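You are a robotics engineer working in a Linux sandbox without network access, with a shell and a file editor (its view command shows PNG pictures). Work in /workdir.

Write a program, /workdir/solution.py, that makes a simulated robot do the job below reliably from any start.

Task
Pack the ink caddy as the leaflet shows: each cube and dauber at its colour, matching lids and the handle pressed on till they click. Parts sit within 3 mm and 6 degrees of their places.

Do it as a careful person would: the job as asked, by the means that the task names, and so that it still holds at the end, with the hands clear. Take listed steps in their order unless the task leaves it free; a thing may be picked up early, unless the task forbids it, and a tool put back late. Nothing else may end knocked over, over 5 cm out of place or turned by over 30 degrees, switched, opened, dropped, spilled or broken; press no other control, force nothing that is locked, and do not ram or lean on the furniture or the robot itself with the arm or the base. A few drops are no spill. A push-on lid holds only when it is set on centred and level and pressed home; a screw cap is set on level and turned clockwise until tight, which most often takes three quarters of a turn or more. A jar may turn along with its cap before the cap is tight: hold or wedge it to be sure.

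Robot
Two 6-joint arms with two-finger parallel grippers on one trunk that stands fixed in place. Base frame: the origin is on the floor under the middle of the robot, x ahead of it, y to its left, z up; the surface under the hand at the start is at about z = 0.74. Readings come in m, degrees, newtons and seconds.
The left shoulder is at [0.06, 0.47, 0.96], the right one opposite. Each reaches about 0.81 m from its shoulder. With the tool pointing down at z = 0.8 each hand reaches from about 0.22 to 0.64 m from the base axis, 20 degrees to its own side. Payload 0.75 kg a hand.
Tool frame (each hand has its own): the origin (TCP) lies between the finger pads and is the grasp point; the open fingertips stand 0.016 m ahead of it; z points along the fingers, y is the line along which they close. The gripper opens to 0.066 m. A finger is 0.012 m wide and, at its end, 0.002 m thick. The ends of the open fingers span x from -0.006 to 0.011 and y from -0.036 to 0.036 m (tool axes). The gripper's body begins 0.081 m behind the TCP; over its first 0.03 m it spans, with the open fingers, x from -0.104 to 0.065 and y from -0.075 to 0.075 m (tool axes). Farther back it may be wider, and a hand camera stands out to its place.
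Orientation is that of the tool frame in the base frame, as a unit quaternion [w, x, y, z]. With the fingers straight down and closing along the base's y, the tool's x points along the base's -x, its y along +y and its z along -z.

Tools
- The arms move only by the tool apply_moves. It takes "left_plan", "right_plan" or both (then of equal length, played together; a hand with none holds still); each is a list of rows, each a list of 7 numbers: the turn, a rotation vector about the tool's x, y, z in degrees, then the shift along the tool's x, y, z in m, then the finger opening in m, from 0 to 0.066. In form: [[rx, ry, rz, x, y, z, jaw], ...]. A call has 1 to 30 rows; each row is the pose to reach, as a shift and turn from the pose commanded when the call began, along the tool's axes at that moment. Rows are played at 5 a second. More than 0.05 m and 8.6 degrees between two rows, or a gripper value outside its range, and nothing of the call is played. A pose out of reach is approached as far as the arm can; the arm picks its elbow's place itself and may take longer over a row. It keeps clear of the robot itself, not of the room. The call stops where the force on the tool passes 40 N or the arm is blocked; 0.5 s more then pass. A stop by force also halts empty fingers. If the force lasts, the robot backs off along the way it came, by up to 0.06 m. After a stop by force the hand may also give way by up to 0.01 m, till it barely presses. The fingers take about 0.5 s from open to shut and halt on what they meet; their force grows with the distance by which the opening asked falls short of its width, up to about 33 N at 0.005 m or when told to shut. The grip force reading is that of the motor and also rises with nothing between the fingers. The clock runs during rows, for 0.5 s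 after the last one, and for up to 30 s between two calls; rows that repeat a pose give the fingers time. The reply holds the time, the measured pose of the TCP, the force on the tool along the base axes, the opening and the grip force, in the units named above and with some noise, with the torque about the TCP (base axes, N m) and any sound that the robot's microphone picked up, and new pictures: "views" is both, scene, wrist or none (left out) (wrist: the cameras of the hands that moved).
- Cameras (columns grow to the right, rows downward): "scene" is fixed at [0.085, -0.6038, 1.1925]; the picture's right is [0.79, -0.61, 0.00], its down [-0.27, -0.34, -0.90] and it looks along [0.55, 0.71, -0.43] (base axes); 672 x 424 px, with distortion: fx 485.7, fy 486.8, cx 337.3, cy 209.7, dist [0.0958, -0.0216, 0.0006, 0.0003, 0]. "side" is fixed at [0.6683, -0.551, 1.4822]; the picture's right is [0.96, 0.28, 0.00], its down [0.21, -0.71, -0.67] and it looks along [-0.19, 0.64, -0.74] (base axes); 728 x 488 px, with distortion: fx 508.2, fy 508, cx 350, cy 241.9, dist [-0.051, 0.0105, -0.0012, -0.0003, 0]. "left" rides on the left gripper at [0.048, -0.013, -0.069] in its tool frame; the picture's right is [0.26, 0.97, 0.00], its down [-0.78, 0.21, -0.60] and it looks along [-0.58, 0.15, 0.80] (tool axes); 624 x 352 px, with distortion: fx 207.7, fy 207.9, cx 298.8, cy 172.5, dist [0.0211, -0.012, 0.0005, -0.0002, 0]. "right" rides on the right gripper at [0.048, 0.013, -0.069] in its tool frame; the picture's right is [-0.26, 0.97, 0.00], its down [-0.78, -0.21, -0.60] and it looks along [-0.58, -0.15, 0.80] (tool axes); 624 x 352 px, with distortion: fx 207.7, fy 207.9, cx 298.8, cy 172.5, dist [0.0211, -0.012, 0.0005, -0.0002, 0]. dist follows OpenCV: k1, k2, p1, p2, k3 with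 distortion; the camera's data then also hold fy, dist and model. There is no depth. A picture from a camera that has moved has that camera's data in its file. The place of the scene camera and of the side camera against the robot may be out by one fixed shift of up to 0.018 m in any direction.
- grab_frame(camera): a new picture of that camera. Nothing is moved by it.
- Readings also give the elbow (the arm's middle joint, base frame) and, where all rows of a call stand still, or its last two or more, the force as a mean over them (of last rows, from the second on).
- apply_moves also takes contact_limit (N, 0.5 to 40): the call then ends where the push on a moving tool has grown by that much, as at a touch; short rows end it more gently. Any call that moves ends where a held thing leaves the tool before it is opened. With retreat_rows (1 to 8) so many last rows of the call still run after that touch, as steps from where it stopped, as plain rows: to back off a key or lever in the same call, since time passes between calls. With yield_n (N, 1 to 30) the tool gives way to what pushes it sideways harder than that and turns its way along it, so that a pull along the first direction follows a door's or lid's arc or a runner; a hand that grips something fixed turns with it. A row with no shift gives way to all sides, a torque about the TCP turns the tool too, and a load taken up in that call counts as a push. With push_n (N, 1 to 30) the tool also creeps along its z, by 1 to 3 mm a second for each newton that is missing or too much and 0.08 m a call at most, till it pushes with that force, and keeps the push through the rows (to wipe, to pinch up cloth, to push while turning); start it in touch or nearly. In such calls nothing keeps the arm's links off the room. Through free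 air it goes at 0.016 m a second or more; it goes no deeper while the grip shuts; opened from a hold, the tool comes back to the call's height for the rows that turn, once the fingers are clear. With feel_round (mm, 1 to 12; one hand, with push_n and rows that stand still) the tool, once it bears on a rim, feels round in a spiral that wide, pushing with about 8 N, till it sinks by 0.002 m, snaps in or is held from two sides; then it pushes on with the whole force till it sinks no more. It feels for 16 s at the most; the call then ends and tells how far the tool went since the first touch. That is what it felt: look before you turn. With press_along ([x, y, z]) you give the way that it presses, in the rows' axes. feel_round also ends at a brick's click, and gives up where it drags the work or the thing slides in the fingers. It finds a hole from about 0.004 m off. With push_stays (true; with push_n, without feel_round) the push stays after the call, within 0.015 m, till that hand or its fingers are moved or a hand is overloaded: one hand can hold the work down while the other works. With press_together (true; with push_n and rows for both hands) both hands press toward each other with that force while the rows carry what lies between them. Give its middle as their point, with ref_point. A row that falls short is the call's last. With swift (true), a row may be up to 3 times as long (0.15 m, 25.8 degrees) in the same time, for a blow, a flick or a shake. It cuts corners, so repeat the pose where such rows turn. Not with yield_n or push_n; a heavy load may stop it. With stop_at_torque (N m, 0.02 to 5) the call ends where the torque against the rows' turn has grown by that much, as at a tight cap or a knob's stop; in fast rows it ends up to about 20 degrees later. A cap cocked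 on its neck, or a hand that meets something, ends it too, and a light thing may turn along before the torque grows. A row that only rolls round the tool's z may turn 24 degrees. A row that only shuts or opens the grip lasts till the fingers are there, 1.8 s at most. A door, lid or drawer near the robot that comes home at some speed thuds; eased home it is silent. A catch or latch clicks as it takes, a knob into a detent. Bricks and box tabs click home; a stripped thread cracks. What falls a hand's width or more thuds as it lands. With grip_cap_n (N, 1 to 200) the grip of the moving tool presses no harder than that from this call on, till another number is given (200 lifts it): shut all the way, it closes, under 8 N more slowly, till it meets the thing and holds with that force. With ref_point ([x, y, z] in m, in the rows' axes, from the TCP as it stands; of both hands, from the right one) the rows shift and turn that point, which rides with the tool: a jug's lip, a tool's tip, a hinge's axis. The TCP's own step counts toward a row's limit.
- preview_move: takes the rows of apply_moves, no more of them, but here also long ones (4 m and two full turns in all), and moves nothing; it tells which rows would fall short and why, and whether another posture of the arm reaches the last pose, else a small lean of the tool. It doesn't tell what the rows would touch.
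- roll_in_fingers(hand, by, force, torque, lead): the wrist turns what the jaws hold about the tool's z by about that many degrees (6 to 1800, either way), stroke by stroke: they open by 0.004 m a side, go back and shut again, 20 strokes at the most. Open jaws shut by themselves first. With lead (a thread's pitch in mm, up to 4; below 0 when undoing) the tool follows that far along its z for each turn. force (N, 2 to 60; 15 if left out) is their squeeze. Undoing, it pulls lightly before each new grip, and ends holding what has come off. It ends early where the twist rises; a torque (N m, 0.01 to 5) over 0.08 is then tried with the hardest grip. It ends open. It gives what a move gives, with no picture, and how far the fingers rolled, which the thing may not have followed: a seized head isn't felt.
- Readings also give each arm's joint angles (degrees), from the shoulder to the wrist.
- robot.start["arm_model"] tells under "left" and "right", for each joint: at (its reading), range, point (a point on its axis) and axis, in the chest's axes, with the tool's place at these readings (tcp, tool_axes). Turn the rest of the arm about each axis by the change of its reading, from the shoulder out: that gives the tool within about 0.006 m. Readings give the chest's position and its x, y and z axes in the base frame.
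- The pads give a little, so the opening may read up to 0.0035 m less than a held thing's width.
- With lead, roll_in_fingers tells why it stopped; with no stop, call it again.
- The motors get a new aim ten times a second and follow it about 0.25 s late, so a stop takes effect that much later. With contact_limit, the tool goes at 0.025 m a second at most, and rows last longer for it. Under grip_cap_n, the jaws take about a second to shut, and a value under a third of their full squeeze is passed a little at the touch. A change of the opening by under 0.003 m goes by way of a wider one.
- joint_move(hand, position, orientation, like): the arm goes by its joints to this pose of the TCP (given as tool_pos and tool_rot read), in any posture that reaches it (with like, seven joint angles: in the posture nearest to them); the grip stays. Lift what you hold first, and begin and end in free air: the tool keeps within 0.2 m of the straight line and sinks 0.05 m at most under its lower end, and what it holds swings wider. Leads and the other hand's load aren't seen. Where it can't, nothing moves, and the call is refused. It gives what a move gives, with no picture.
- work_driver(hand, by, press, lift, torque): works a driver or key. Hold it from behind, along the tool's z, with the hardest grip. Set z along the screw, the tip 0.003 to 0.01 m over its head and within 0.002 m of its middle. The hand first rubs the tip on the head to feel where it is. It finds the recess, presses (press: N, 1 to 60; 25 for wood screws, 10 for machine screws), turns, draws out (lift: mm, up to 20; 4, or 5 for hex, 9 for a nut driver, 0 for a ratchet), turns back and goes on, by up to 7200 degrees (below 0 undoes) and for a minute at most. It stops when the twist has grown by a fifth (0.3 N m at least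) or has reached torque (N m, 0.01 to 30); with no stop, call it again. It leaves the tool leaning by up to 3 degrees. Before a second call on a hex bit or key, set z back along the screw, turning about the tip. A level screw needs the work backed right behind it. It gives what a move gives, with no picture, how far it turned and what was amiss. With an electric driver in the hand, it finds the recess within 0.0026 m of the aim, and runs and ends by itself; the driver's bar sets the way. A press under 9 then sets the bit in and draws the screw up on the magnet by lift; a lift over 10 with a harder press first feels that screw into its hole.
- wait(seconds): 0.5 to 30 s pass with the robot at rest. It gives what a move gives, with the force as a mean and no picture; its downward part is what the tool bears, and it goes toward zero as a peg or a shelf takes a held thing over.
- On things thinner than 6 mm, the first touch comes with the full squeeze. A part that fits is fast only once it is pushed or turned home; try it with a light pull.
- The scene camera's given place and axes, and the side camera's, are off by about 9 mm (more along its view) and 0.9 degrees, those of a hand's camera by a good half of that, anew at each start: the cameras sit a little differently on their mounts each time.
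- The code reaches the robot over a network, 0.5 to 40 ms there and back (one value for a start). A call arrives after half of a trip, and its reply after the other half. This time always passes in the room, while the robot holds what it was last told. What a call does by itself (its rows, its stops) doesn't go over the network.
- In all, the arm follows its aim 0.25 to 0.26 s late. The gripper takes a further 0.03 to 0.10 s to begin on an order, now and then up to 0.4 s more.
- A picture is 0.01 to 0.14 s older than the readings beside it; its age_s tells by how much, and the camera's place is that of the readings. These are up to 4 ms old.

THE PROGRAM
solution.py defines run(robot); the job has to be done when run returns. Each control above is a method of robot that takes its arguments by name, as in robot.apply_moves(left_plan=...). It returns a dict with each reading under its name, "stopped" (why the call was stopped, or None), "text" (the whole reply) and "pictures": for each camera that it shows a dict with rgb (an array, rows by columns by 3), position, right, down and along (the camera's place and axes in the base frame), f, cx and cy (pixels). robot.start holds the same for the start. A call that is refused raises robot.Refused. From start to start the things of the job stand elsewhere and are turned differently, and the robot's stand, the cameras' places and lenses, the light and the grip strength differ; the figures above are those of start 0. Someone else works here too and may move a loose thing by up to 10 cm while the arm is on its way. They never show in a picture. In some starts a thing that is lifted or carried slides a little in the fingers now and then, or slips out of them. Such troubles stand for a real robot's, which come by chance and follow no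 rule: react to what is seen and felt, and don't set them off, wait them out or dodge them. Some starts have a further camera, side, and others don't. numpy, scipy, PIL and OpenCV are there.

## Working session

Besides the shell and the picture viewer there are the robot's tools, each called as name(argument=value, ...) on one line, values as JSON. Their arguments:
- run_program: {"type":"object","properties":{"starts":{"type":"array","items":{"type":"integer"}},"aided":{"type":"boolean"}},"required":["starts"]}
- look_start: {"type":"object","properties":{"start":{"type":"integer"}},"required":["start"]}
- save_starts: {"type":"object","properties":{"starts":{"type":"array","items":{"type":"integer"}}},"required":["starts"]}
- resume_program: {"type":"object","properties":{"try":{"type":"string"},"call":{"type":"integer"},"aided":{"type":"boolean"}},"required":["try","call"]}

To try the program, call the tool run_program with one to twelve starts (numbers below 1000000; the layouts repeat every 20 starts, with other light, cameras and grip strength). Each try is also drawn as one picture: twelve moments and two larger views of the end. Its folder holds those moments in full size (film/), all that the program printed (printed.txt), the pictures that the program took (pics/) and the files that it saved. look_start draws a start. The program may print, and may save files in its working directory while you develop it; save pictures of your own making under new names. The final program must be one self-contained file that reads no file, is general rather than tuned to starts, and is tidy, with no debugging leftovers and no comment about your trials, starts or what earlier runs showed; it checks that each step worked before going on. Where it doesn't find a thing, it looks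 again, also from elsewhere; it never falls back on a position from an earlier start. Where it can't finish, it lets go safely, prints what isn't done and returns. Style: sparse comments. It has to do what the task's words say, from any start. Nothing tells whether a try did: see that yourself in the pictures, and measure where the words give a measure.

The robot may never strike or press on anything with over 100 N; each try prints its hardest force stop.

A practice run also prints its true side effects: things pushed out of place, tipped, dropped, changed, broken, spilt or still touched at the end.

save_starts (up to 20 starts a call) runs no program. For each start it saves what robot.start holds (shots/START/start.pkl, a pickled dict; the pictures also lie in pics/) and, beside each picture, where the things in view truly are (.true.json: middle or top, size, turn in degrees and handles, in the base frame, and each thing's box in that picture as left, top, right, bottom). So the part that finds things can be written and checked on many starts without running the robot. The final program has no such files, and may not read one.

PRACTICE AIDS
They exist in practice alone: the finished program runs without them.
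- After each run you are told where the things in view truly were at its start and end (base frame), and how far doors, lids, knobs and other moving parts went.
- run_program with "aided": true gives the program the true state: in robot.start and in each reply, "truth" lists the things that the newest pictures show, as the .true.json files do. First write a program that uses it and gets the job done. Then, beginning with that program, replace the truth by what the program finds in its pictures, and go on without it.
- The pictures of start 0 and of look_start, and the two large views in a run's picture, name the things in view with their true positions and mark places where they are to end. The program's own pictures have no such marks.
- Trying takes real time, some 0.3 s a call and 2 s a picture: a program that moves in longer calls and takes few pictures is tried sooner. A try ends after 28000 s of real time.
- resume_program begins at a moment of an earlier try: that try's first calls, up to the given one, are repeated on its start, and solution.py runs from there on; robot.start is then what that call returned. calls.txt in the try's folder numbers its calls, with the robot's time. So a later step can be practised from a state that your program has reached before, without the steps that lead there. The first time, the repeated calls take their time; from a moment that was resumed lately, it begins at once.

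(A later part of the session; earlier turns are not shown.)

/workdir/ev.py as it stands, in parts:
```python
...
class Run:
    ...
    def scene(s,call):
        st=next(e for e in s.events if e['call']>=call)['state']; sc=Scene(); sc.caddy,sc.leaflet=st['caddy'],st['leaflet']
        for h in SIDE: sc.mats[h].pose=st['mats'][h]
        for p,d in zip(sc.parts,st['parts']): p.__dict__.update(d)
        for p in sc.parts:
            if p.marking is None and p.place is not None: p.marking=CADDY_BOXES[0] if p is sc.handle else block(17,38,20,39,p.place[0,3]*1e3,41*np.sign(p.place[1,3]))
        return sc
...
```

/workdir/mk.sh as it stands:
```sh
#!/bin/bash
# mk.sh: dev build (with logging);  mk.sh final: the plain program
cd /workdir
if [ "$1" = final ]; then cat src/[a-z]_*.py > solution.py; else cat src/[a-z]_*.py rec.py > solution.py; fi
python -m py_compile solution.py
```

```bash
cd /workdir && sed -n 1,250p src/j_job.py
```

```text
# ---------------------------------------------------------------- the job

SURVEY = {"right": [(0.58, -0.15), (0.56, -0.36), (0.45, -0.36), (0.45, -0.15), (0.32, -0.13), (0.32, -0.36)],
          "left": [(0.32, 0.18), (0.48, 0.2), (0.65, 0.23), (0.67, 0.43), (0.49, 0.43), (0.34, 0.42)]}
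OUTSKIRTS = [(0.52, 0.03), (0.33, 0), (0.76, 0.36), (0.6, 0.55), (0.42, 0.56), (0.68, -0.26), (0.5, -0.52), (0.34, -0.52)]
NUDGES = np.array([(0, 0), (0, 0), (1.5, 0), (-1.5, 0), (0, 1.5), (0, -1.5)]) * MM
MOST_MOVES = 12


class Job:
    def __init__(self, robot):
        self.robot, self.calibration, self.scene = robot, Calibration(), Scene()
        self.planner = Planner(self.scene, self.calibration)
        self.arms = {hand: Arm(robot, hand, self.calibration) for hand in SIDE}
        self.marks, self.random = itertools.count(), np.random.default_rng(0)
        self.arm, self.caddy_known, self.troubled = self.arms["left"], False, False

    @property
    def clicks(self):
        """How many parts have been heard to click on and not to come off."""
        return sum(arm.clicks for arm in self.arms.values())

    @property
    def latched(self):
        return [part for part in self.scene.parts if part.packed and part.clicks]

    @property
    def hands(self):
        """Both hands; first the one that travelled last."""
        return sorted(SIDE, key=lambda hand: hand != self.arm.hand)

    # getting about

    def travel(self, arm, T):
        """Goes to a pose, as low as it can while keeping well clear of everything."""
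        outline, obstacles, start, best = arm.outline(), self.scene.obstacles(), arm.target, (None, -np.inf)
        for height in TABLE + np.arange(0.075, 0.25, 0.015):
            ends = [moved(A, max(0, height - apply(A, outline)[:, 2].min()) * Z) for A in (start, T)]
            path = arc(arm.hand, *arm.joints_for(np.array(ends)))
            points = apply(np.array([self.calibration.tool(arm.hand, q) for q in path]), outline)
            room = min(points[..., 2].min() - TABLE - 0.05, gaps(obstacles, points).min())
            best = better(best, (arm.line(start, ends[0]) + path + arm.line(ends[1], T), room - height / 50))
            if room > 0.014:
                break
        self.arm = arm
        arm.play(best[0])

    def clear_hands(self):
        for hand in self.hands:
            if not self.arms[hand].parked:
                self.travel(self.arms[hand], parking(hand))

    def use(self, hand):
        """Gives an arm to work with, once the other is out of its way."""
        if not self.arms[OTHER[hand]].parked:
            self.clear_hands()
        return self.arms[hand]

    def behold(self, spot, distance, swerve=0, hands=tuple(SIDE)):
        hand, tool = self.planner.vantage(np.array([*spot[:2], TABLE + 0.01]), distance, swerve, hands)
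        arm = self.use(hand)
        arm.jaw = OPEN
        self.travel(arm, tool)
        return arm.look()

    # looking

    def learn_mount(self, arm):
        best = Fit(None)
        for heading in (0, 30, -30, 60):
            arm.play(arc(arm.hand, arm.aim, arm.joints_for(parking(arm.hand) @ frame(rz(rad(heading))))))
            best = max(best, fit_fingers(arm.picture(), arm.hand), key=lambda fit: fit.share)
            if best.share > 0.85:
                break
        if best.share < 0.75:
            raise Setback(f"the {arm.hand} camera doesn't show the fingers")
        self.calibration.add_fingers(arm.hand, best)

    def sight_caddy(self, hand, mark, guess, stations):
        """Looks at the caddy from these distances and sides, and notes what is seen for the calibration."""
        views, poses = [], []
        for distance, swerve in stations:
            view, fit = self.behold(guess[:3, 3], distance, swerve * SIDE[hand], [hand]), Fit(None)
            if self.scene.caddy is not None:
                fit = fit_pose([view], caddy_edges, guess, spread(3, 10), (10, 8, 6, 4, 3, 2, 2), self.scene.screens(None, guess))
            if fit.share < 0.7:
                fit = max(fit, seek_caddy(view, guess, self.scene.cargo()), key=lambda fit: fit.count)
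            if fit.share > 0.55 and fit.count > 80 or fit.share > 0.68 and fit.count > 45:
                self.calibration.add_sighting(mark, view, fit)
                self.scene.put_caddy(fit.pose)
                guess, views, poses = self.scene.caddy, views + [view], poses + [fit.pose]
                if len(views) == 2:
                    self.calibration.whites.setdefault(hand, caddy_white(views, poses))
                    return views
        raise CaddyLost("the caddy is not to be seen")

    def locate_caddy(self, guess):
        """Finds the caddy with both hands, calibrates them on it and reads its colours."""
        mark, views = next(self.marks), []
        for hand in self.hands:
            views += self.sight_caddy(hand, mark, guess, [(0.18, 30), (0.12, -20), (0.22, 0), (0.15, 10), (0.26, -30)])
            guess = self.scene.caddy
        self.recalibrate(views)
        if not self.calibration.agrees(mark):
            self.calibration.forget(mark)
            raise CaddyLost("the views of the caddy disagree")
        self.scene.put_caddy(self.calibration.pose_of(mark))
        self.scene.assign(read_slots(views, self.scene.caddy))
        self.caddy_known = True
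        return mark, views

    def recalibrate(self, views):
        self.calibration.solve()
        for view in views:
            self.calibration.place(view)

    def survey(self):
        scene = self.scene
        for arm in self.arms.values():
            self.learn_mount(arm)
        mark, views = self.locate_caddy(flat(0.5, 0.02))
        for hand in self.hands:
            views += [self.behold(spot, 0.18, 15 * SIDE[hand], [hand]) for spot in SURVEY[hand]]
        for hand, mat in scene.mats.items():
            mat.pose = seek_mat(views, hand)
            for view in views:
                fit = fit_pose([view], mat.edges, mat.pose, spread(1, 6), (10, 8, 6, 4, 3, 2, 2))
                if fit.share > 0.6 and fit.count > 40:
                    self.calibration.add_sighting(hand, view, fit)
        self.recalibrate(views)
        scene.put_caddy(self.calibration.pose_of(mark))
        scene.leaflet = seek_leaflet(views)
        for hand, mat in scene.mats.items():
            if hand not in self.calibration.places:
                raise Setback(f"the {hand} mat is not to be seen")
            mat.pose = self.calibration.pose_of(hand)
        scene.handle.pose, scene.handle.lost = scene.seats(scene.handle)[0], False
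        for part in scene.parts[:-1]:
            pose, score = scene.find(part, views)
            if score > FOUND:
                part.pose, part.lost = pose, False
            self.robot.wait(seconds=0.5)

    def search(self, part):
        """Looks for a part, from where it was last or the like of it lie outward; what is seen is checked from another side."""
        scene, best = self.scene, (None, FOUND)
        start = scene.mats["right" if part.clicks else "left"].pose[:2, 3] if part.pose is None else part.middle[:2]
        for spot in sorted([start, *SURVEY["left"], *SURVEY["right"], *OUTSKIRTS], key=lambda spot: norm(start - spot)):
            swerve = self.random.uniform(10, 35) * self.random.choice((1, -1))
            view = self.behold(spot + self.random.uniform(-0.02, 0.02, 2), 0.15 + part.height / 2, swerve)
            pose, score = scene.find(part, [view]) if part.pose is None else scene.trace(part, part.pose, [view], np.inf)
            if score > 0.7 * FOUND:
                second = self.behold(pose[:3, 3], 0.11 + part.height / 2, -swerve, [view.hand])
                best = better(best, scene.trace(part, pose, [view, second], 0.05))
            if best[1] > SURE:
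                break
        if best[0] is None:
            raise Setback("it is not to be seen")
        part.pose, part.lost = best[0], False

    def looks_seated(self, part):
        """Whether a close look from one of several sides shows the part in its place, or none shows it to be missing."""
        scene, verdicts = self.scene, []
        for swerve in (20, -20, 55, -55):
            if not any(verdicts):
                view = self.behold(apply(scene.caddy, part.place[:3, 3]), 0.13 + 0.05 * scene.handle.handled, swerve)
                verdicts.append(scene.seated(part, view, scene.follow_caddy(view)))
        return any(verdicts) or False not in verdicts

    def inspect(self):
        """Presses home what was heard to come off, and looks the packed parts over; those out of place have to be sought."""
        scene = self.scene
        for part in reversed(self.latched):
            if self.clicks < len(self.latched):
                self.press(part)
        covered = [cube for cube, lid in zip(scene.cubes, scene.lids) if lid.packed]
        verdicts = {part: [] for part in scene.parts if part.packed and part not in covered}
        for hand, swerve in itertools.product(self.hands, (25, -25)):
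            if verdicts:
                view = self.behold(scene.caddy[:3, 3], 0.17, swerve * SIDE[hand], [hand])
                caddy = scene.follow_caddy(view)
                verdicts = {part: [*earlier, verdict] for part, earlier in verdicts.items()
                            if not (verdict := scene.seated(part, view, caddy))}
        missing = [part for part in verdicts if False in verdicts[part] and not self.looks_seated(part)]
        for part in missing:
            part.packed, part.lost = False, True
        if missing:
            raise Setback("not in place: " + ", ".join(map(str, missing)))

    # handling

    def pick(self, arm, part, move):
        scene, grasp = self.scene, move.grasp
        part.pose, arm.jaw, arm.grasp = move.source, move.opening, grasp
        tool = part.pose @ grasp.tool
        self.travel(arm, moved(tool, 0.065 * unit(grasp.way_out(tool) - tool[:3, 2])))
        scene.update(arm.look(), part)
        tool, (distance, angle) = part.pose @ grasp.tool, apart(part.pose, move.source)
        blocked = gaps(scene.things(part), apply(tool[None], gripper(arm.jaw))).min() < 0
        if part.lost or distance > 0.012 or angle > 12 or blocked:
            raise Setback("things are not as they were last seen")
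        arm.slide(moved(tool, 0.02 * grasp.way_out(tool)))
        pose, score = scene.trace(part, part.pose, [arm.look()], 0.025)
        distance, angle = apart(pose, part.pose)
        if score < 0.7 * FOUND or distance > 0.012 or angle > 15:
            part.pose, part.lost = (pose, False) if score > FOUND else (part.pose, True)
            raise Setback("it is not as it seemed")
        part.pose, part.handled, tool = pose, True, pose @ grasp.tool
        arm.slide(moved(tool, 0.016 * grasp.way_out(tool)))
        arm.work([(tool, 0 * Z)], 5 * MM)
        miss = (tool - arm.pose)[:3, 3]
        if 4 * MM < norm(miss - MM * Z) < 8 * MM:
            arm.work([(moved(tool, 0.5 * miss), 0 * Z)], 5 * MM)
        if norm((tool - arm.pose)[:3, 3] - MM * Z) > 4.5 * MM:
            raise Setback("the fingers don't get round it")
        hold = grasp.centred(inv(arm.pose) @ part.pose)
        arm.grip(0)
        if not -3.6 * MM < arm.opening - grasp.width < 0:
            arm.grip(move.opening)
            part.lost = True
            raise Setback("the fingers don't hold it squarely")
        arm.load, arm.hold = part, hold
        part.pose, part.lost = None, True
        arm.slide(moved(arm.pose, 0.025 * upward(tool)), 0.008)

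    def check_hold(self, arm, views):
        """Measures how the part sits in the fingers. Gives how well that shows."""
        fit = arm.load.fit_held(views, arm.pose, arm.hold)
        if fit.share > SURE:
            arm.hold = fit.pose
        return fit.share

    def release(self, arm, opening, way, force=0 * Z):
        part = arm.load
        arm.relax(force)
        part.pose, arm.load = arm.pose @ arm.hold, None
        arm.grip(opening)
        arm.slide(moved(arm.pose, 0.045 * way), 0.015)

    def put_down(self, arm, target):
        part = arm.load
        self.travel(arm, moved(target, 0.018 * Z) @ inv(arm.hold))
        self.check_hold(arm, [arm.look()])
        with suppress(Setback):
            arm.slide(moved(target, 0.01 * Z) @ inv(arm.hold))
            arm.work([(moved(target, -MM * Z) @ inv(arm.hold), -2 * Z)])
        if arm.load:
            self.release(arm, part.width + 13 * MM, -arm.pose[:3, 2])
            part.pose, part.lost = target, False
```

```bash
cd /workdir && sed -n 251,480p src/j_job.py; cat rec.py
```

```text
    def hover(self, arm, place, observer):
        """Brings the load over its place, and measures both. Gives the caddy's pose."""
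        scene, part, caddy, plain = self.scene, arm.load, self.scene.caddy, 0
        planned = caddy @ place @ arm.grasp.tool
        for move in (self.travel, Arm.slide, Arm.slide, Arm.slide):
            tool = caddy @ place @ inv(arm.hold)
            tool = moved(tool, (part.depth + 0.016) * Z + part.aside(caddy, tool))
            distance, angle = apart(arm.pose, tool)
            if plain > SURE and distance < 6 * MM and angle < 4:
                break
            if apart(tool, planned)[1] > 25:
                raise Setback("it has turned in the fingers")
            move(arm, tool if plain > SURE or move is not Arm.slide else moved(tool, 0.012 * Z + self.random.uniform(-8, 8, 3) * MM))
            views, load = [watcher.look() for watcher in (observer, arm) if watcher], part.solids(arm.pose @ arm.hold)
            sights = [scene.follow_caddy(view, load) for view in views]
            caddy = sights[-1]
            for view, seen in zip(views, sights):
                view.pose = caddy @ inv(seen) @ view.pose
            plain = self.check_hold(arm, views)
        if plain < SURE - 0.05 * (1 + part.doubts):
            part.doubts += 1
            raise Setback("it doesn't sit in the fingers as it should")
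        return caddy

    def insert(self, arm, place, observer):
        """Sets the load into its place, trying a little to each side where it doesn't go in."""
        part, clicks, deep = arm.load, self.clicks, 0
        for nudge in NUDGES:
            caddy = self.hover(arm, place, observer)
            goal = caddy @ place @ shift(*nudge)
            corner = np.sign(apply(inv(goal), shoulder(arm.hand))) * [1, 1, 0]
            above, entry, *home = [(goal @ pose @ inv(arm.hold), goal[:3, :3] @ force) for pose, force in part.way_in(corner)]

            def offset():
                return apply(inv(goal), (arm.pose @ arm.hold)[:3, 3])

            def in_line():
                return norm(offset()[:2]) < 6.5 * MM
            arm.settle(above[0])
            arm.work([entry])
            if offset()[2] < max(part.depth - 2 * MM, 9 * MM):
                arm.work(home)
                for force in part.presses:
                    if self.clicks == clicks and offset()[2] > -4 * MM and in_line():
                        arm.work([(home[-1][0], -force * Z)])
                deep += offset()[2] < 2.5 * MM and in_line()
            if self.clicks == clicks and deep <= part.clicks:
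                arm.relax()
            if self.clicks > clicks or deep > part.clicks:
                return self.scene.put_caddy(moved(caddy, goal[:3, :3] @ np.clip(offset(), -2.5 * MM, 2.5 * MM)))
            arm.slide(moved(arm.pose, (part.depth + 0.01) * Z), 0.008)
        raise Setback("it doesn't go in")

    def press(self, part):
        """Presses a part that sits in its place home with the shut fingertips. Tells whether it clicked."""
        top, clicks = part.place @ shift(z=part.height), self.clicks
        hand, heading, lean = self.planner.hooking(apply(self.scene.caddy, top[:3, 3]), 0 * Z)
        arm = self.use(hand)
        arm.jaw = 0

        def touching(caddy, height):
            return pointing(apply(caddy @ top, height * Z), heading, lean) @ shift(*-TIP)
        self.travel(arm, touching(self.scene.caddy, 0.025))
        caddy = self.scene.follow_caddy(arm.look())
        arm.settle(touching(caddy, 5 * MM))
        for force in (3, 12, 18, 25):
            if self.clicks == clicks:
                arm.work([(touching(caddy, -MM), -force * Z)])
        arm.relax()
        arm.slide(moved(arm.pose, 0.04 * Z), 0.01)
        return self.clicks > clicks

    def transfer(self, part, move):
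        scene, arm, observer = self.scene, self.use(move.hand), None
        place = inv(scene.caddy) @ move.target
        self.pick(arm, part, move)
        if not move.packs:
            return self.put_down(arm, move.target)
        if part is scene.handle:
            observer = self.arms[OTHER[arm.hand]]
            observer.jaw = OPEN
            self.travel(observer, self.planner.lookout(observer.hand, move.target @ inv(arm.hold)))
        clicks = self.clicks
        self.insert(arm, place, observer)
        self.release(arm, part.width + 9 * MM, Z, -5 * Z * part.clicks)
        done = self.clicks > clicks
        if not part.clicks:
            with suppress(CaddyLost):
                view = arm.look()
                done = scene.seated(part, view, scene.follow_caddy(view))
        if not (done or self.confirm(part)):
            raise Setback("it isn't firmly in its place")
        scene.note_packed(part)

    def confirm(self, part):
        """Whether a part that lies about in its place is properly there; one that hasn't clicked is pressed home."""
        if part.clicks and self.clicks <= len(self.latched):
            return self.press(part)
        return self.looks_seated(part)

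    def draw_caddy(self):
        """Hooks the shut fingers into one of the caddy's holes and pulls it closer."""
        scene = self.scene
        hook, pull, poses = self.planner.haul()
        lane = [CADDY_BOXES[0].placed(pose) for pose in poses[2:]]
        for part in scene.parts:
            if not (part.lost or part.packed) and min(box.distance(apply(part.pose, part.hull)).min() for box in lane) < 0.012:
                move = self.planner.plan(part, lane)
                if move:
                    return self.transfer(part, move)
        hand, heading, lean = self.planner.hooking(apply(scene.caddy, hook), pull)
        arm = self.use(hand)
        arm.jaw = 0

        def hooked(caddy, height):
            return pointing(apply(caddy, hook + height * Z), heading, lean) @ shift(*-TIP)
        self.travel(arm, hooked(scene.caddy, 0.025))
        caddy = scene.follow_caddy(arm.look())
        arm.settle(hooked(caddy, 3 * MM))
        self.caddy_known, start = False, hooked(caddy, -6 * MM)
        arm.work([(start, -6 * Z)])
        drawing = 6 * unit(pull) - 7 * Z
        arm.work([(start, drawing), (moved(start, pull), drawing)], 6 * MM)
        arm.relax()
        scene.put_caddy(moved(poses[-1], (arm.pose - moved(start, pull))[:3, 3]))
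        arm.slide(moved(arm.pose, 0.04 * Z), 0.01)

    def advance(self, part):
        """Does the next thing that is needed to get a part packed."""
        scene = self.scene
        if norm(scene.caddy[:2, 3] - (BERTH, 0)) > 0.045 and not all(dauber.packed for dauber in scene.daubers) and not scene.handle.packed:
            return self.draw_caddy()
        if part.lost:
            self.search(part)
        goal = scene.caddy @ part.place
        distance, angle = apart(goal, part.like(part.pose, goal))
        if distance < 7 * MM and angle < 8 and self.confirm(part):
            return scene.note_packed(part)
        move = self.planner.plan(part)
        if move:
            return self.transfer(part, move)
        loose = [other for other in scene.parts[:-1] if not (other.lost or other.packed or other is part)]
        for other in sorted(loose, key=lambda other: norm(other.middle - part.middle))[:2]:
            move = norm(other.middle - part.middle) < 0.09 and self.planner.plan(other, part.solids(part.pose))
            if move:
                return self.transfer(other, move)
        part.lost = True
        raise Setback("no way to take it")

    def withdraw(self):
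        """Backs off after a setback, and puts down what is still held."""
        last, other = (self.arms[hand] for hand in self.hands)
        other.synchronise()
        other.relax()
        last.relax()
        last.slide(moved(last.pose, 0.035 * (upward if last.load or not last.grasp else last.grasp.way_out)(last.pose)), 0.01)
        for hand, arm in self.arms.items():
            if arm.load:
                self.put_down(self.use(hand), self.planner.rest_for(arm.load, hand, arm.grasp))
        self.troubled = False

    def recover(self):
        """Puts right what an earlier setback has left undone."""
        if self.troubled:
            self.withdraw()
        if self.scene.caddy is not None and not self.caddy_known:
            self.locate_caddy(self.scene.caddy)
            self.inspect()

    def attempt(self, action, *arguments):
        """Whether the action came through."""
        try:
            self.recover()
            action(*arguments)
            return True
        except (Setback, self.robot.Refused) as setback:
            print(", ".join([*map(str, arguments), str(setback)]))
            self.troubled, self.caddy_known = True, self.caddy_known and not isinstance(setback, CaddyLost)
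            return False

    def work_through(self, steps):
        """Whether all parts of these steps got packed; one that gives trouble waits for the others of its step."""
        while open_steps := [waiting for step in steps if (waiting := [part for part in step if not part.packed])]:
            part = min(open_steps[0], key=lambda part: part.moves // 4)
            if part.moves == MOST_MOVES:
                return False
            part.moves += 1
            self.attempt(self.advance, part)
        return True

    def pack(self):
        """Does the leaflet's steps in their order, each followed by an inspection. Tells whether the last one found no fault."""
        if not any(self.attempt(self.survey) for _ in range(3)):
            return False
        for part in self.scene.parts:
            if part.lost:
                self.attempt(self.search, part)
        steps, sound = [], False
        for step in self.scene.steps:
            steps.append(step)
            for _ in range(3):
                if not self.work_through(steps):
                    return False
                if sound := self.attempt(self.inspect):
                    break
        return sound

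    def finish(self):
        self.caddy_known = True
        for _ in range(4):
            if self.attempt(self.clear_hands):
                break


def run(robot):
    job = Job(robot)
    sound = job.pack()
    job.finish()
    undone = [str(part) for part in job.scene.parts if not part.packed]
    print("The caddy is packed." if sound else "Not done: " + ", ".join(undone + ["the last inspection"]))


# ---------------------------------------------------------------- development only
import pickle, time, os, traceback, sys
np.set_printoptions(precision=1, suppress=True, linewidth=200)
LOG, EVENTS, CFG = open("log.txt", "w"), open("events.pkl", "wb"), {}
if os.path.exists("/workdir/cfg.py"):
    exec(open("/workdir/cfg.py").read(), CFG)


class Recorder:
    def __init__(self, robot):
        self.robot, self.start, self.Refused, self.calls, self.t, self.truth = robot, robot.start, robot.Refused, 0, 0, {}
        self.told = []
        self.note(robot.start)

    def note(self, reply):
        self.t = reply.get("t", self.t)
        self.truth = {t["name"].replace("ink ", ""): t for t in reply.get("truth") or []} or self.truth
        if reply.get("heard") or reply.get("stopped"):
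            log("   HEARD", reply.get("heard"), "STOP", reply.get("stopped"))

    def __getattr__(self, name):
        if name.startswith("__"):

        def call(**options):
            self.calls += 1
            if self.calls > CFG.get("most", 850):
                raise RuntimeError("dev cut-off")
            dropped = name == "apply_moves" and "drops" in CFG and inject(options)
            try:
                reply = getattr(self.robot, name)(**options)
                if dropped:
                    reply["stopped"] = "injected drop"
            except self.Refused as refusal:
                log("REFUSED", name, str(refusal)[:200])
                raise
            before, rows = self.t, len(options.get("left_plan") or options.get("right_plan") or [])
            self.note(reply)
            extra = [line for line in reply["text"].splitlines() if line.split(":")[0] not in self.start and not line.startswith(("heard", "truth", "picture")) and "mean force" not in line and "joints allow" not in line]
            if name != "grab_frame" and extra and extra not in self.told:
                self.told.append(extra)
                log("   TEXT", name, rows, f"{self.t - before:.1f}", str(extra)[:400])
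            return reply
        return call


def inject(options):
    global DICE, DUE
    hand = "left" if "left_plan" in options else "right"
    arm, rows = JOB.arms[hand], options[hand + "_plan"]
    if "DICE" not in globals():
        DICE = np.random.default_rng(int(abs(np.sum(REC.start["left_tool_pos"]) + np.sum(REC.start["left_contact_force"])) * 1e5) + CFG.get("seed", 0))
        DUE = CFG["drops"](DICE, JOB.scene)
        log("DROPS", DUE)
    if not arm.load or arm.jaw or str(arm.load) not in DUE:
        return False
    DUE[str(arm.load)] -= len(rows)
    if DUE[str(arm.load)] >= 0:
        return False
    k = len(rows) + DUE.pop(str(arm.load))
    rows = [list(row) for row in (rows + [rows[-1]] * 2)[max(0, k - 22) * 0:k + 2]]
    for row in rows[k:]:
        row[6] = arm.opening + 0.012
    rows = rows[:k + 2]
    REC.robot.apply_moves(**{hand + "_plan": rows[:30]}, views="none")
    options[hand + "_plan"] = [[0, 0, 0, 0, 0, 0, arm.opening + 0.012]] + [[0, 0, 0, 0, 0, 0.0, 0]] * 4
    log("INJECT", arm.load, "row", k, [f.name for f in traceback.extract_stack()[-9:-2] if f.name != "outer"])
    return True


def log(*a):
    print(f"{REC.calls:4d} {REC.t:6.1f} {time.process_time():5.0f}", *a, file=LOG, flush=True)


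def show(T):
    return "None" if T is None else f"{T[:3, 3] * 1e3}{deg(turn_of(T[:3, :3]))}"


def snapshot():
    s = JOB.scene
    return dict(cal={k: v for k, v in JOB.calibration.__dict__.items()}, caddy=s.caddy, leaflet=s.leaflet, mats={h: m.pose for h, m in s.mats.items()},
                parts=[{k: getattr(p, k) for k in ("pose", "place", "lost", "packed", "moves", "handled")} for p in s.parts],
                arms={h: {k: (str(v) if k == "load" and v else v) for k, v in a.__dict__.items() if k not in ("robot", "calibration", "reply", "grasp")} for h, a in JOB.arms.items()},
                known=JOB.caddy_known, arm=JOB.arm and JOB.arm.hand)


def event(kind, **data):
    state = snapshot()
    if kind != "advance":
        state["cal"] = {k: v for k, v in state["cal"].items() if k != "sightings"}
    pickle.dump(dict(kind=kind, call=REC.calls, state=state, truth=REC.truth, **data), EVENTS)
    EVENTS.flush()


def spy(cls, name, before=None, after=None):
    inner = getattr(cls, name)

    def outer(*a, **k):
        kept = before(*a, **k) if before else None
        result = inner(*a, **k)
        if after:
            after(kept, result, *a, **k)
        return result
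    setattr(cls, name, outer)


def off_truth(part, pose):
    t = REC.truth.get(str(part))
    if t is None or pose is None:
        return ""
    return f"err {(apply(pose, part.height / 2 * Z) - t['centre']) * 1e3} tilt {tilt_of(pose):.0f}/{t['tilt']}"


def after_look(_, view, arm):
    view.call = REC.calls
    event("look", hand=arm.hand, q=view.q, opening=view.opening, by=sys._getframe(2).f_code.co_name)


def after_fit(_, fit, views, model, pose, *a, **k):
    by = sys._getframe(2).f_code.co_name
    if by in ("sight_caddy",) or by == "follow_caddy" and (fit.share < 0.75 or fit.count < 35 or apart(pose, fit.pose)[0] > 0.003):
        log("    fit", by, f"{fit.share:.2f} {fit.count:.0f}", show(inv(pose) @ fit.pose))


def after_part_fit(_, fit, part, views, pose, *a):
    if sys._getframe(2).f_code.co_name == "seated" and (sys._getframe(4).f_code.co_name not in ("inspect", "<dictcomp>") or fit.share < .4 or apart(pose, fit.pose)[0] > .002):
        log("    seatfit", part, f"{fit.share:.2f}", show(inv(pose) @ fit.pose))


def after_held(_, fit, part, view, tool, hold):
    log("    held", f"{fit.share:.2f}", show(inv(shift(*TIP)) @ fit.pose @ inv(hold) @ shift(*TIP)))


def after_refit(_, result, scene, part, guess, views, within):
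    if sys._getframe(2).f_code.co_name == "pick":
        log("    close", f"{result[1]:.2f}", show(inv(guess) @ result[0]), off_truth(part, result[0]))


def after_update(old, _, scene, view, focus):
    log("    update", "LOST" if focus.lost else "", show(inv(old[str(focus)]) @ focus.pose), off_truth(focus, focus.pose),
        [f"{p} moved {norm(apply(old[str(p)], p.height / 2 * Z) - p.middle) * 1e3:.0f}" for p in scene.parts
         if p.pose is not None and old[str(p)] is not None and norm(apply(old[str(p)], p.height / 2 * Z) - p.middle) > 0.006])


def after_work(_, __, arm, stages, *a):
    if sys._getframe(2).f_code.co_name == "insert":
        goal = sys._getframe(2).f_locals["goal"]
        log("    work", show(inv(goal) @ arm.pose @ arm.hold), arm.reply[arm.hand + "_contact_force"])
    else:
        log("    work miss", (arm.pose - stages[-1][0])[:3, 3] * 1e3, arm.reply[arm.hand + "_contact_force"])


def before_transfer(job, part, move):
    lean = lambda T: deg(np.arctan2(-T[2, 0], -T[2, 2]))
    g = move.grasp.tool
    log("  move", part, move.hand, "pitch", move.grasp.pitch, f"open {move.opening * 1e3:.0f} from", part.middle * 1e3, f"tilt {tilt_of(part.pose):.0f} lean {lean(move.source @ g):.0f}",
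        "PACK" if move.packs else f"to {move.target[:3, 3] * 1e3} tilt {tilt_of(move.target):.0f}", f"lean {lean(move.target @ g):.0f}")


def before_advance(job, part):
    log("advance", part, part.moves, "caddy", job.scene.caddy[:2, 3] * 1e3)
    event("advance", part=str(part))


def after_survey(_, __, job):
    for p in job.scene.parts:
        log("  ", p, "LOST" if p.lost else f"{p.middle * 1e3} {tilt_of(p.pose):.0f}")


def after_solve(_, __, cal):
    res = np.array([twist_of(inv(cal.tool(h, q) @ cal.mounts[h] @ seen) @ cal.pose_of(m)) * [57, 57, 57, 1e3, 1e3, 1e3] for w, h, q, seen, m in cal.sightings]).reshape(-1, 6)
    log("  solve", len(res), *(("rms", np.sqrt((res ** 2).mean(0)), "max", abs(res).max(0)) if len(res) else ()))


spy(Arm, "look", after=after_look)
spy(Arm, "work", after=after_work)
spy(Arm, "settle", after=lambda _, __, arm, T: log("    settled", (arm.pose - T)[:3, 3] * 1e3))
spy(Arm, "grip", after=lambda _, __, arm, opening: opening or log("    gripped", arm.opening))
spy(Scene, "trace", after=after_refit)
spy(Scene, "update", lambda scene, view, focus: {str(p): p.pose for p in scene.parts}, after_update)
spy(Job, "transfer", before_transfer)
spy(Job, "advance", before_advance)
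spy(Job, "survey", after=after_survey)
spy(Job, "search", after=lambda _, __, job, part: log("  found", part, part.middle * 1e3, off_truth(part, part.pose)))
spy(Scene, "note_packed", after=lambda _, __, scene, part: log("    packed", part, off_truth(part, part.pose)))
spy(Scene, "seated", after=lambda _, r, scene, part, view, caddy: r or log("    not seated", part, r))
spy(Part, "fit", after=after_part_fit)
spy(Part, "fit_held", after=after_held)
spy(Job, "press", lambda job, part: log("  press", part))
spy(Job, "inspect", lambda job: log("inspect"), lambda _, __, job: log("  doubts", [str(p) for p in job.scene.parts if p.lost]))
plain_print = print


def print(*a, **k):
    plain_print(*a, **k)
    if "file" not in k:
        log("  SETBACK", *a)


spy(Job, "locate_caddy", after=lambda _, __, job, guess: log("  caddy", show(job.scene.caddy), REC.truth.get("weighted caddy")))
spy(Calibration, "solve", after=after_solve)
spy(Calibration, "add_fingers", lambda cal, hand, fit: log("  fingers", hand, round(fit.share, 2)))
plain_fit, plain_run, plain_init = fit_pose, run, Job.__init__


def fit_pose(*a, **k):
    fit = plain_fit(*a, **k)
    after_fit(None, fit, *a, **k)
    return fit


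def job_init(job, robot):
    global JOB
    plain_init(job, robot)
    JOB = job
    if CFG.get("resume"):
        folder, call = CFG["resume"]
        with open(f"/workdir/runs/{folder}/events.pkl", "rb") as f:
            while True:
                e = pickle.load(f)
                if e["kind"] == "advance" and e["call"] == call:
                    break
        s, scene = e["state"], job.scene
        job.calibration.__dict__.update(s["cal"])
        job.inspect, first = (lambda: None), job.advance
        job.advance = lambda part: (job.__dict__.pop("inspect", None), first(part))[1]
        scene.caddy, scene.leaflet, job.caddy_known, job.arm = s["caddy"], s["leaflet"], s["known"], job.arms[s["arm"]]
        job.marks = itertools.count(100)
        for h in SIDE:
            scene.mats[h].pose = s["mats"][h]
            job.arms[h].jaw, job.arms[h].clicks = s["arms"][h]["jaw"], s["arms"][h]["clicks"]
        for p, d in zip(scene.parts, s["parts"]):
            p.__dict__.update(d)
            p.moves = 0
            p.marking = CADDY_BOXES[0] if p is scene.handle else block(17, 38, 20, 39, p.place[0, 3] * 1e3, 41 * np.sign(p.place[1, 3]))
        job.survey = lambda: None
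        REC.calls = call + 2
    if "setup" in CFG:
        CFG["setup"](job, globals())


Job.__init__ = job_init


def run(robot):
    global REC
    REC = Recorder.__new__(Recorder)
    REC.__init__(robot)
    try:
        plain_run(REC)
    except Exception:
        log(traceback.format_exc())
        print(traceback.format_exc()[-900:])
    log("end")
```

```bash
cd /workdir && cat > cfg.py <<'E'
most=950
def drops(dice, scene):
    due = {str(group[int(dice.integers(6))]): int(dice.integers(3, 50)) for group in (scene.cubes, scene.lids, scene.daubers)}
    if dice.random() < 0.34:
        due["handle"] = int(dice.integers(3, 50))
    return due
E
./mk.sh; df -h /workdir | tail -1; free -m
```

```text
/dev/vda        252G  3.4G   78G   5% /
               total        used        free      shared  buff/cache   available
Mem:            3984         343        2897          13         974        3641
Swap:              0           0           0
```

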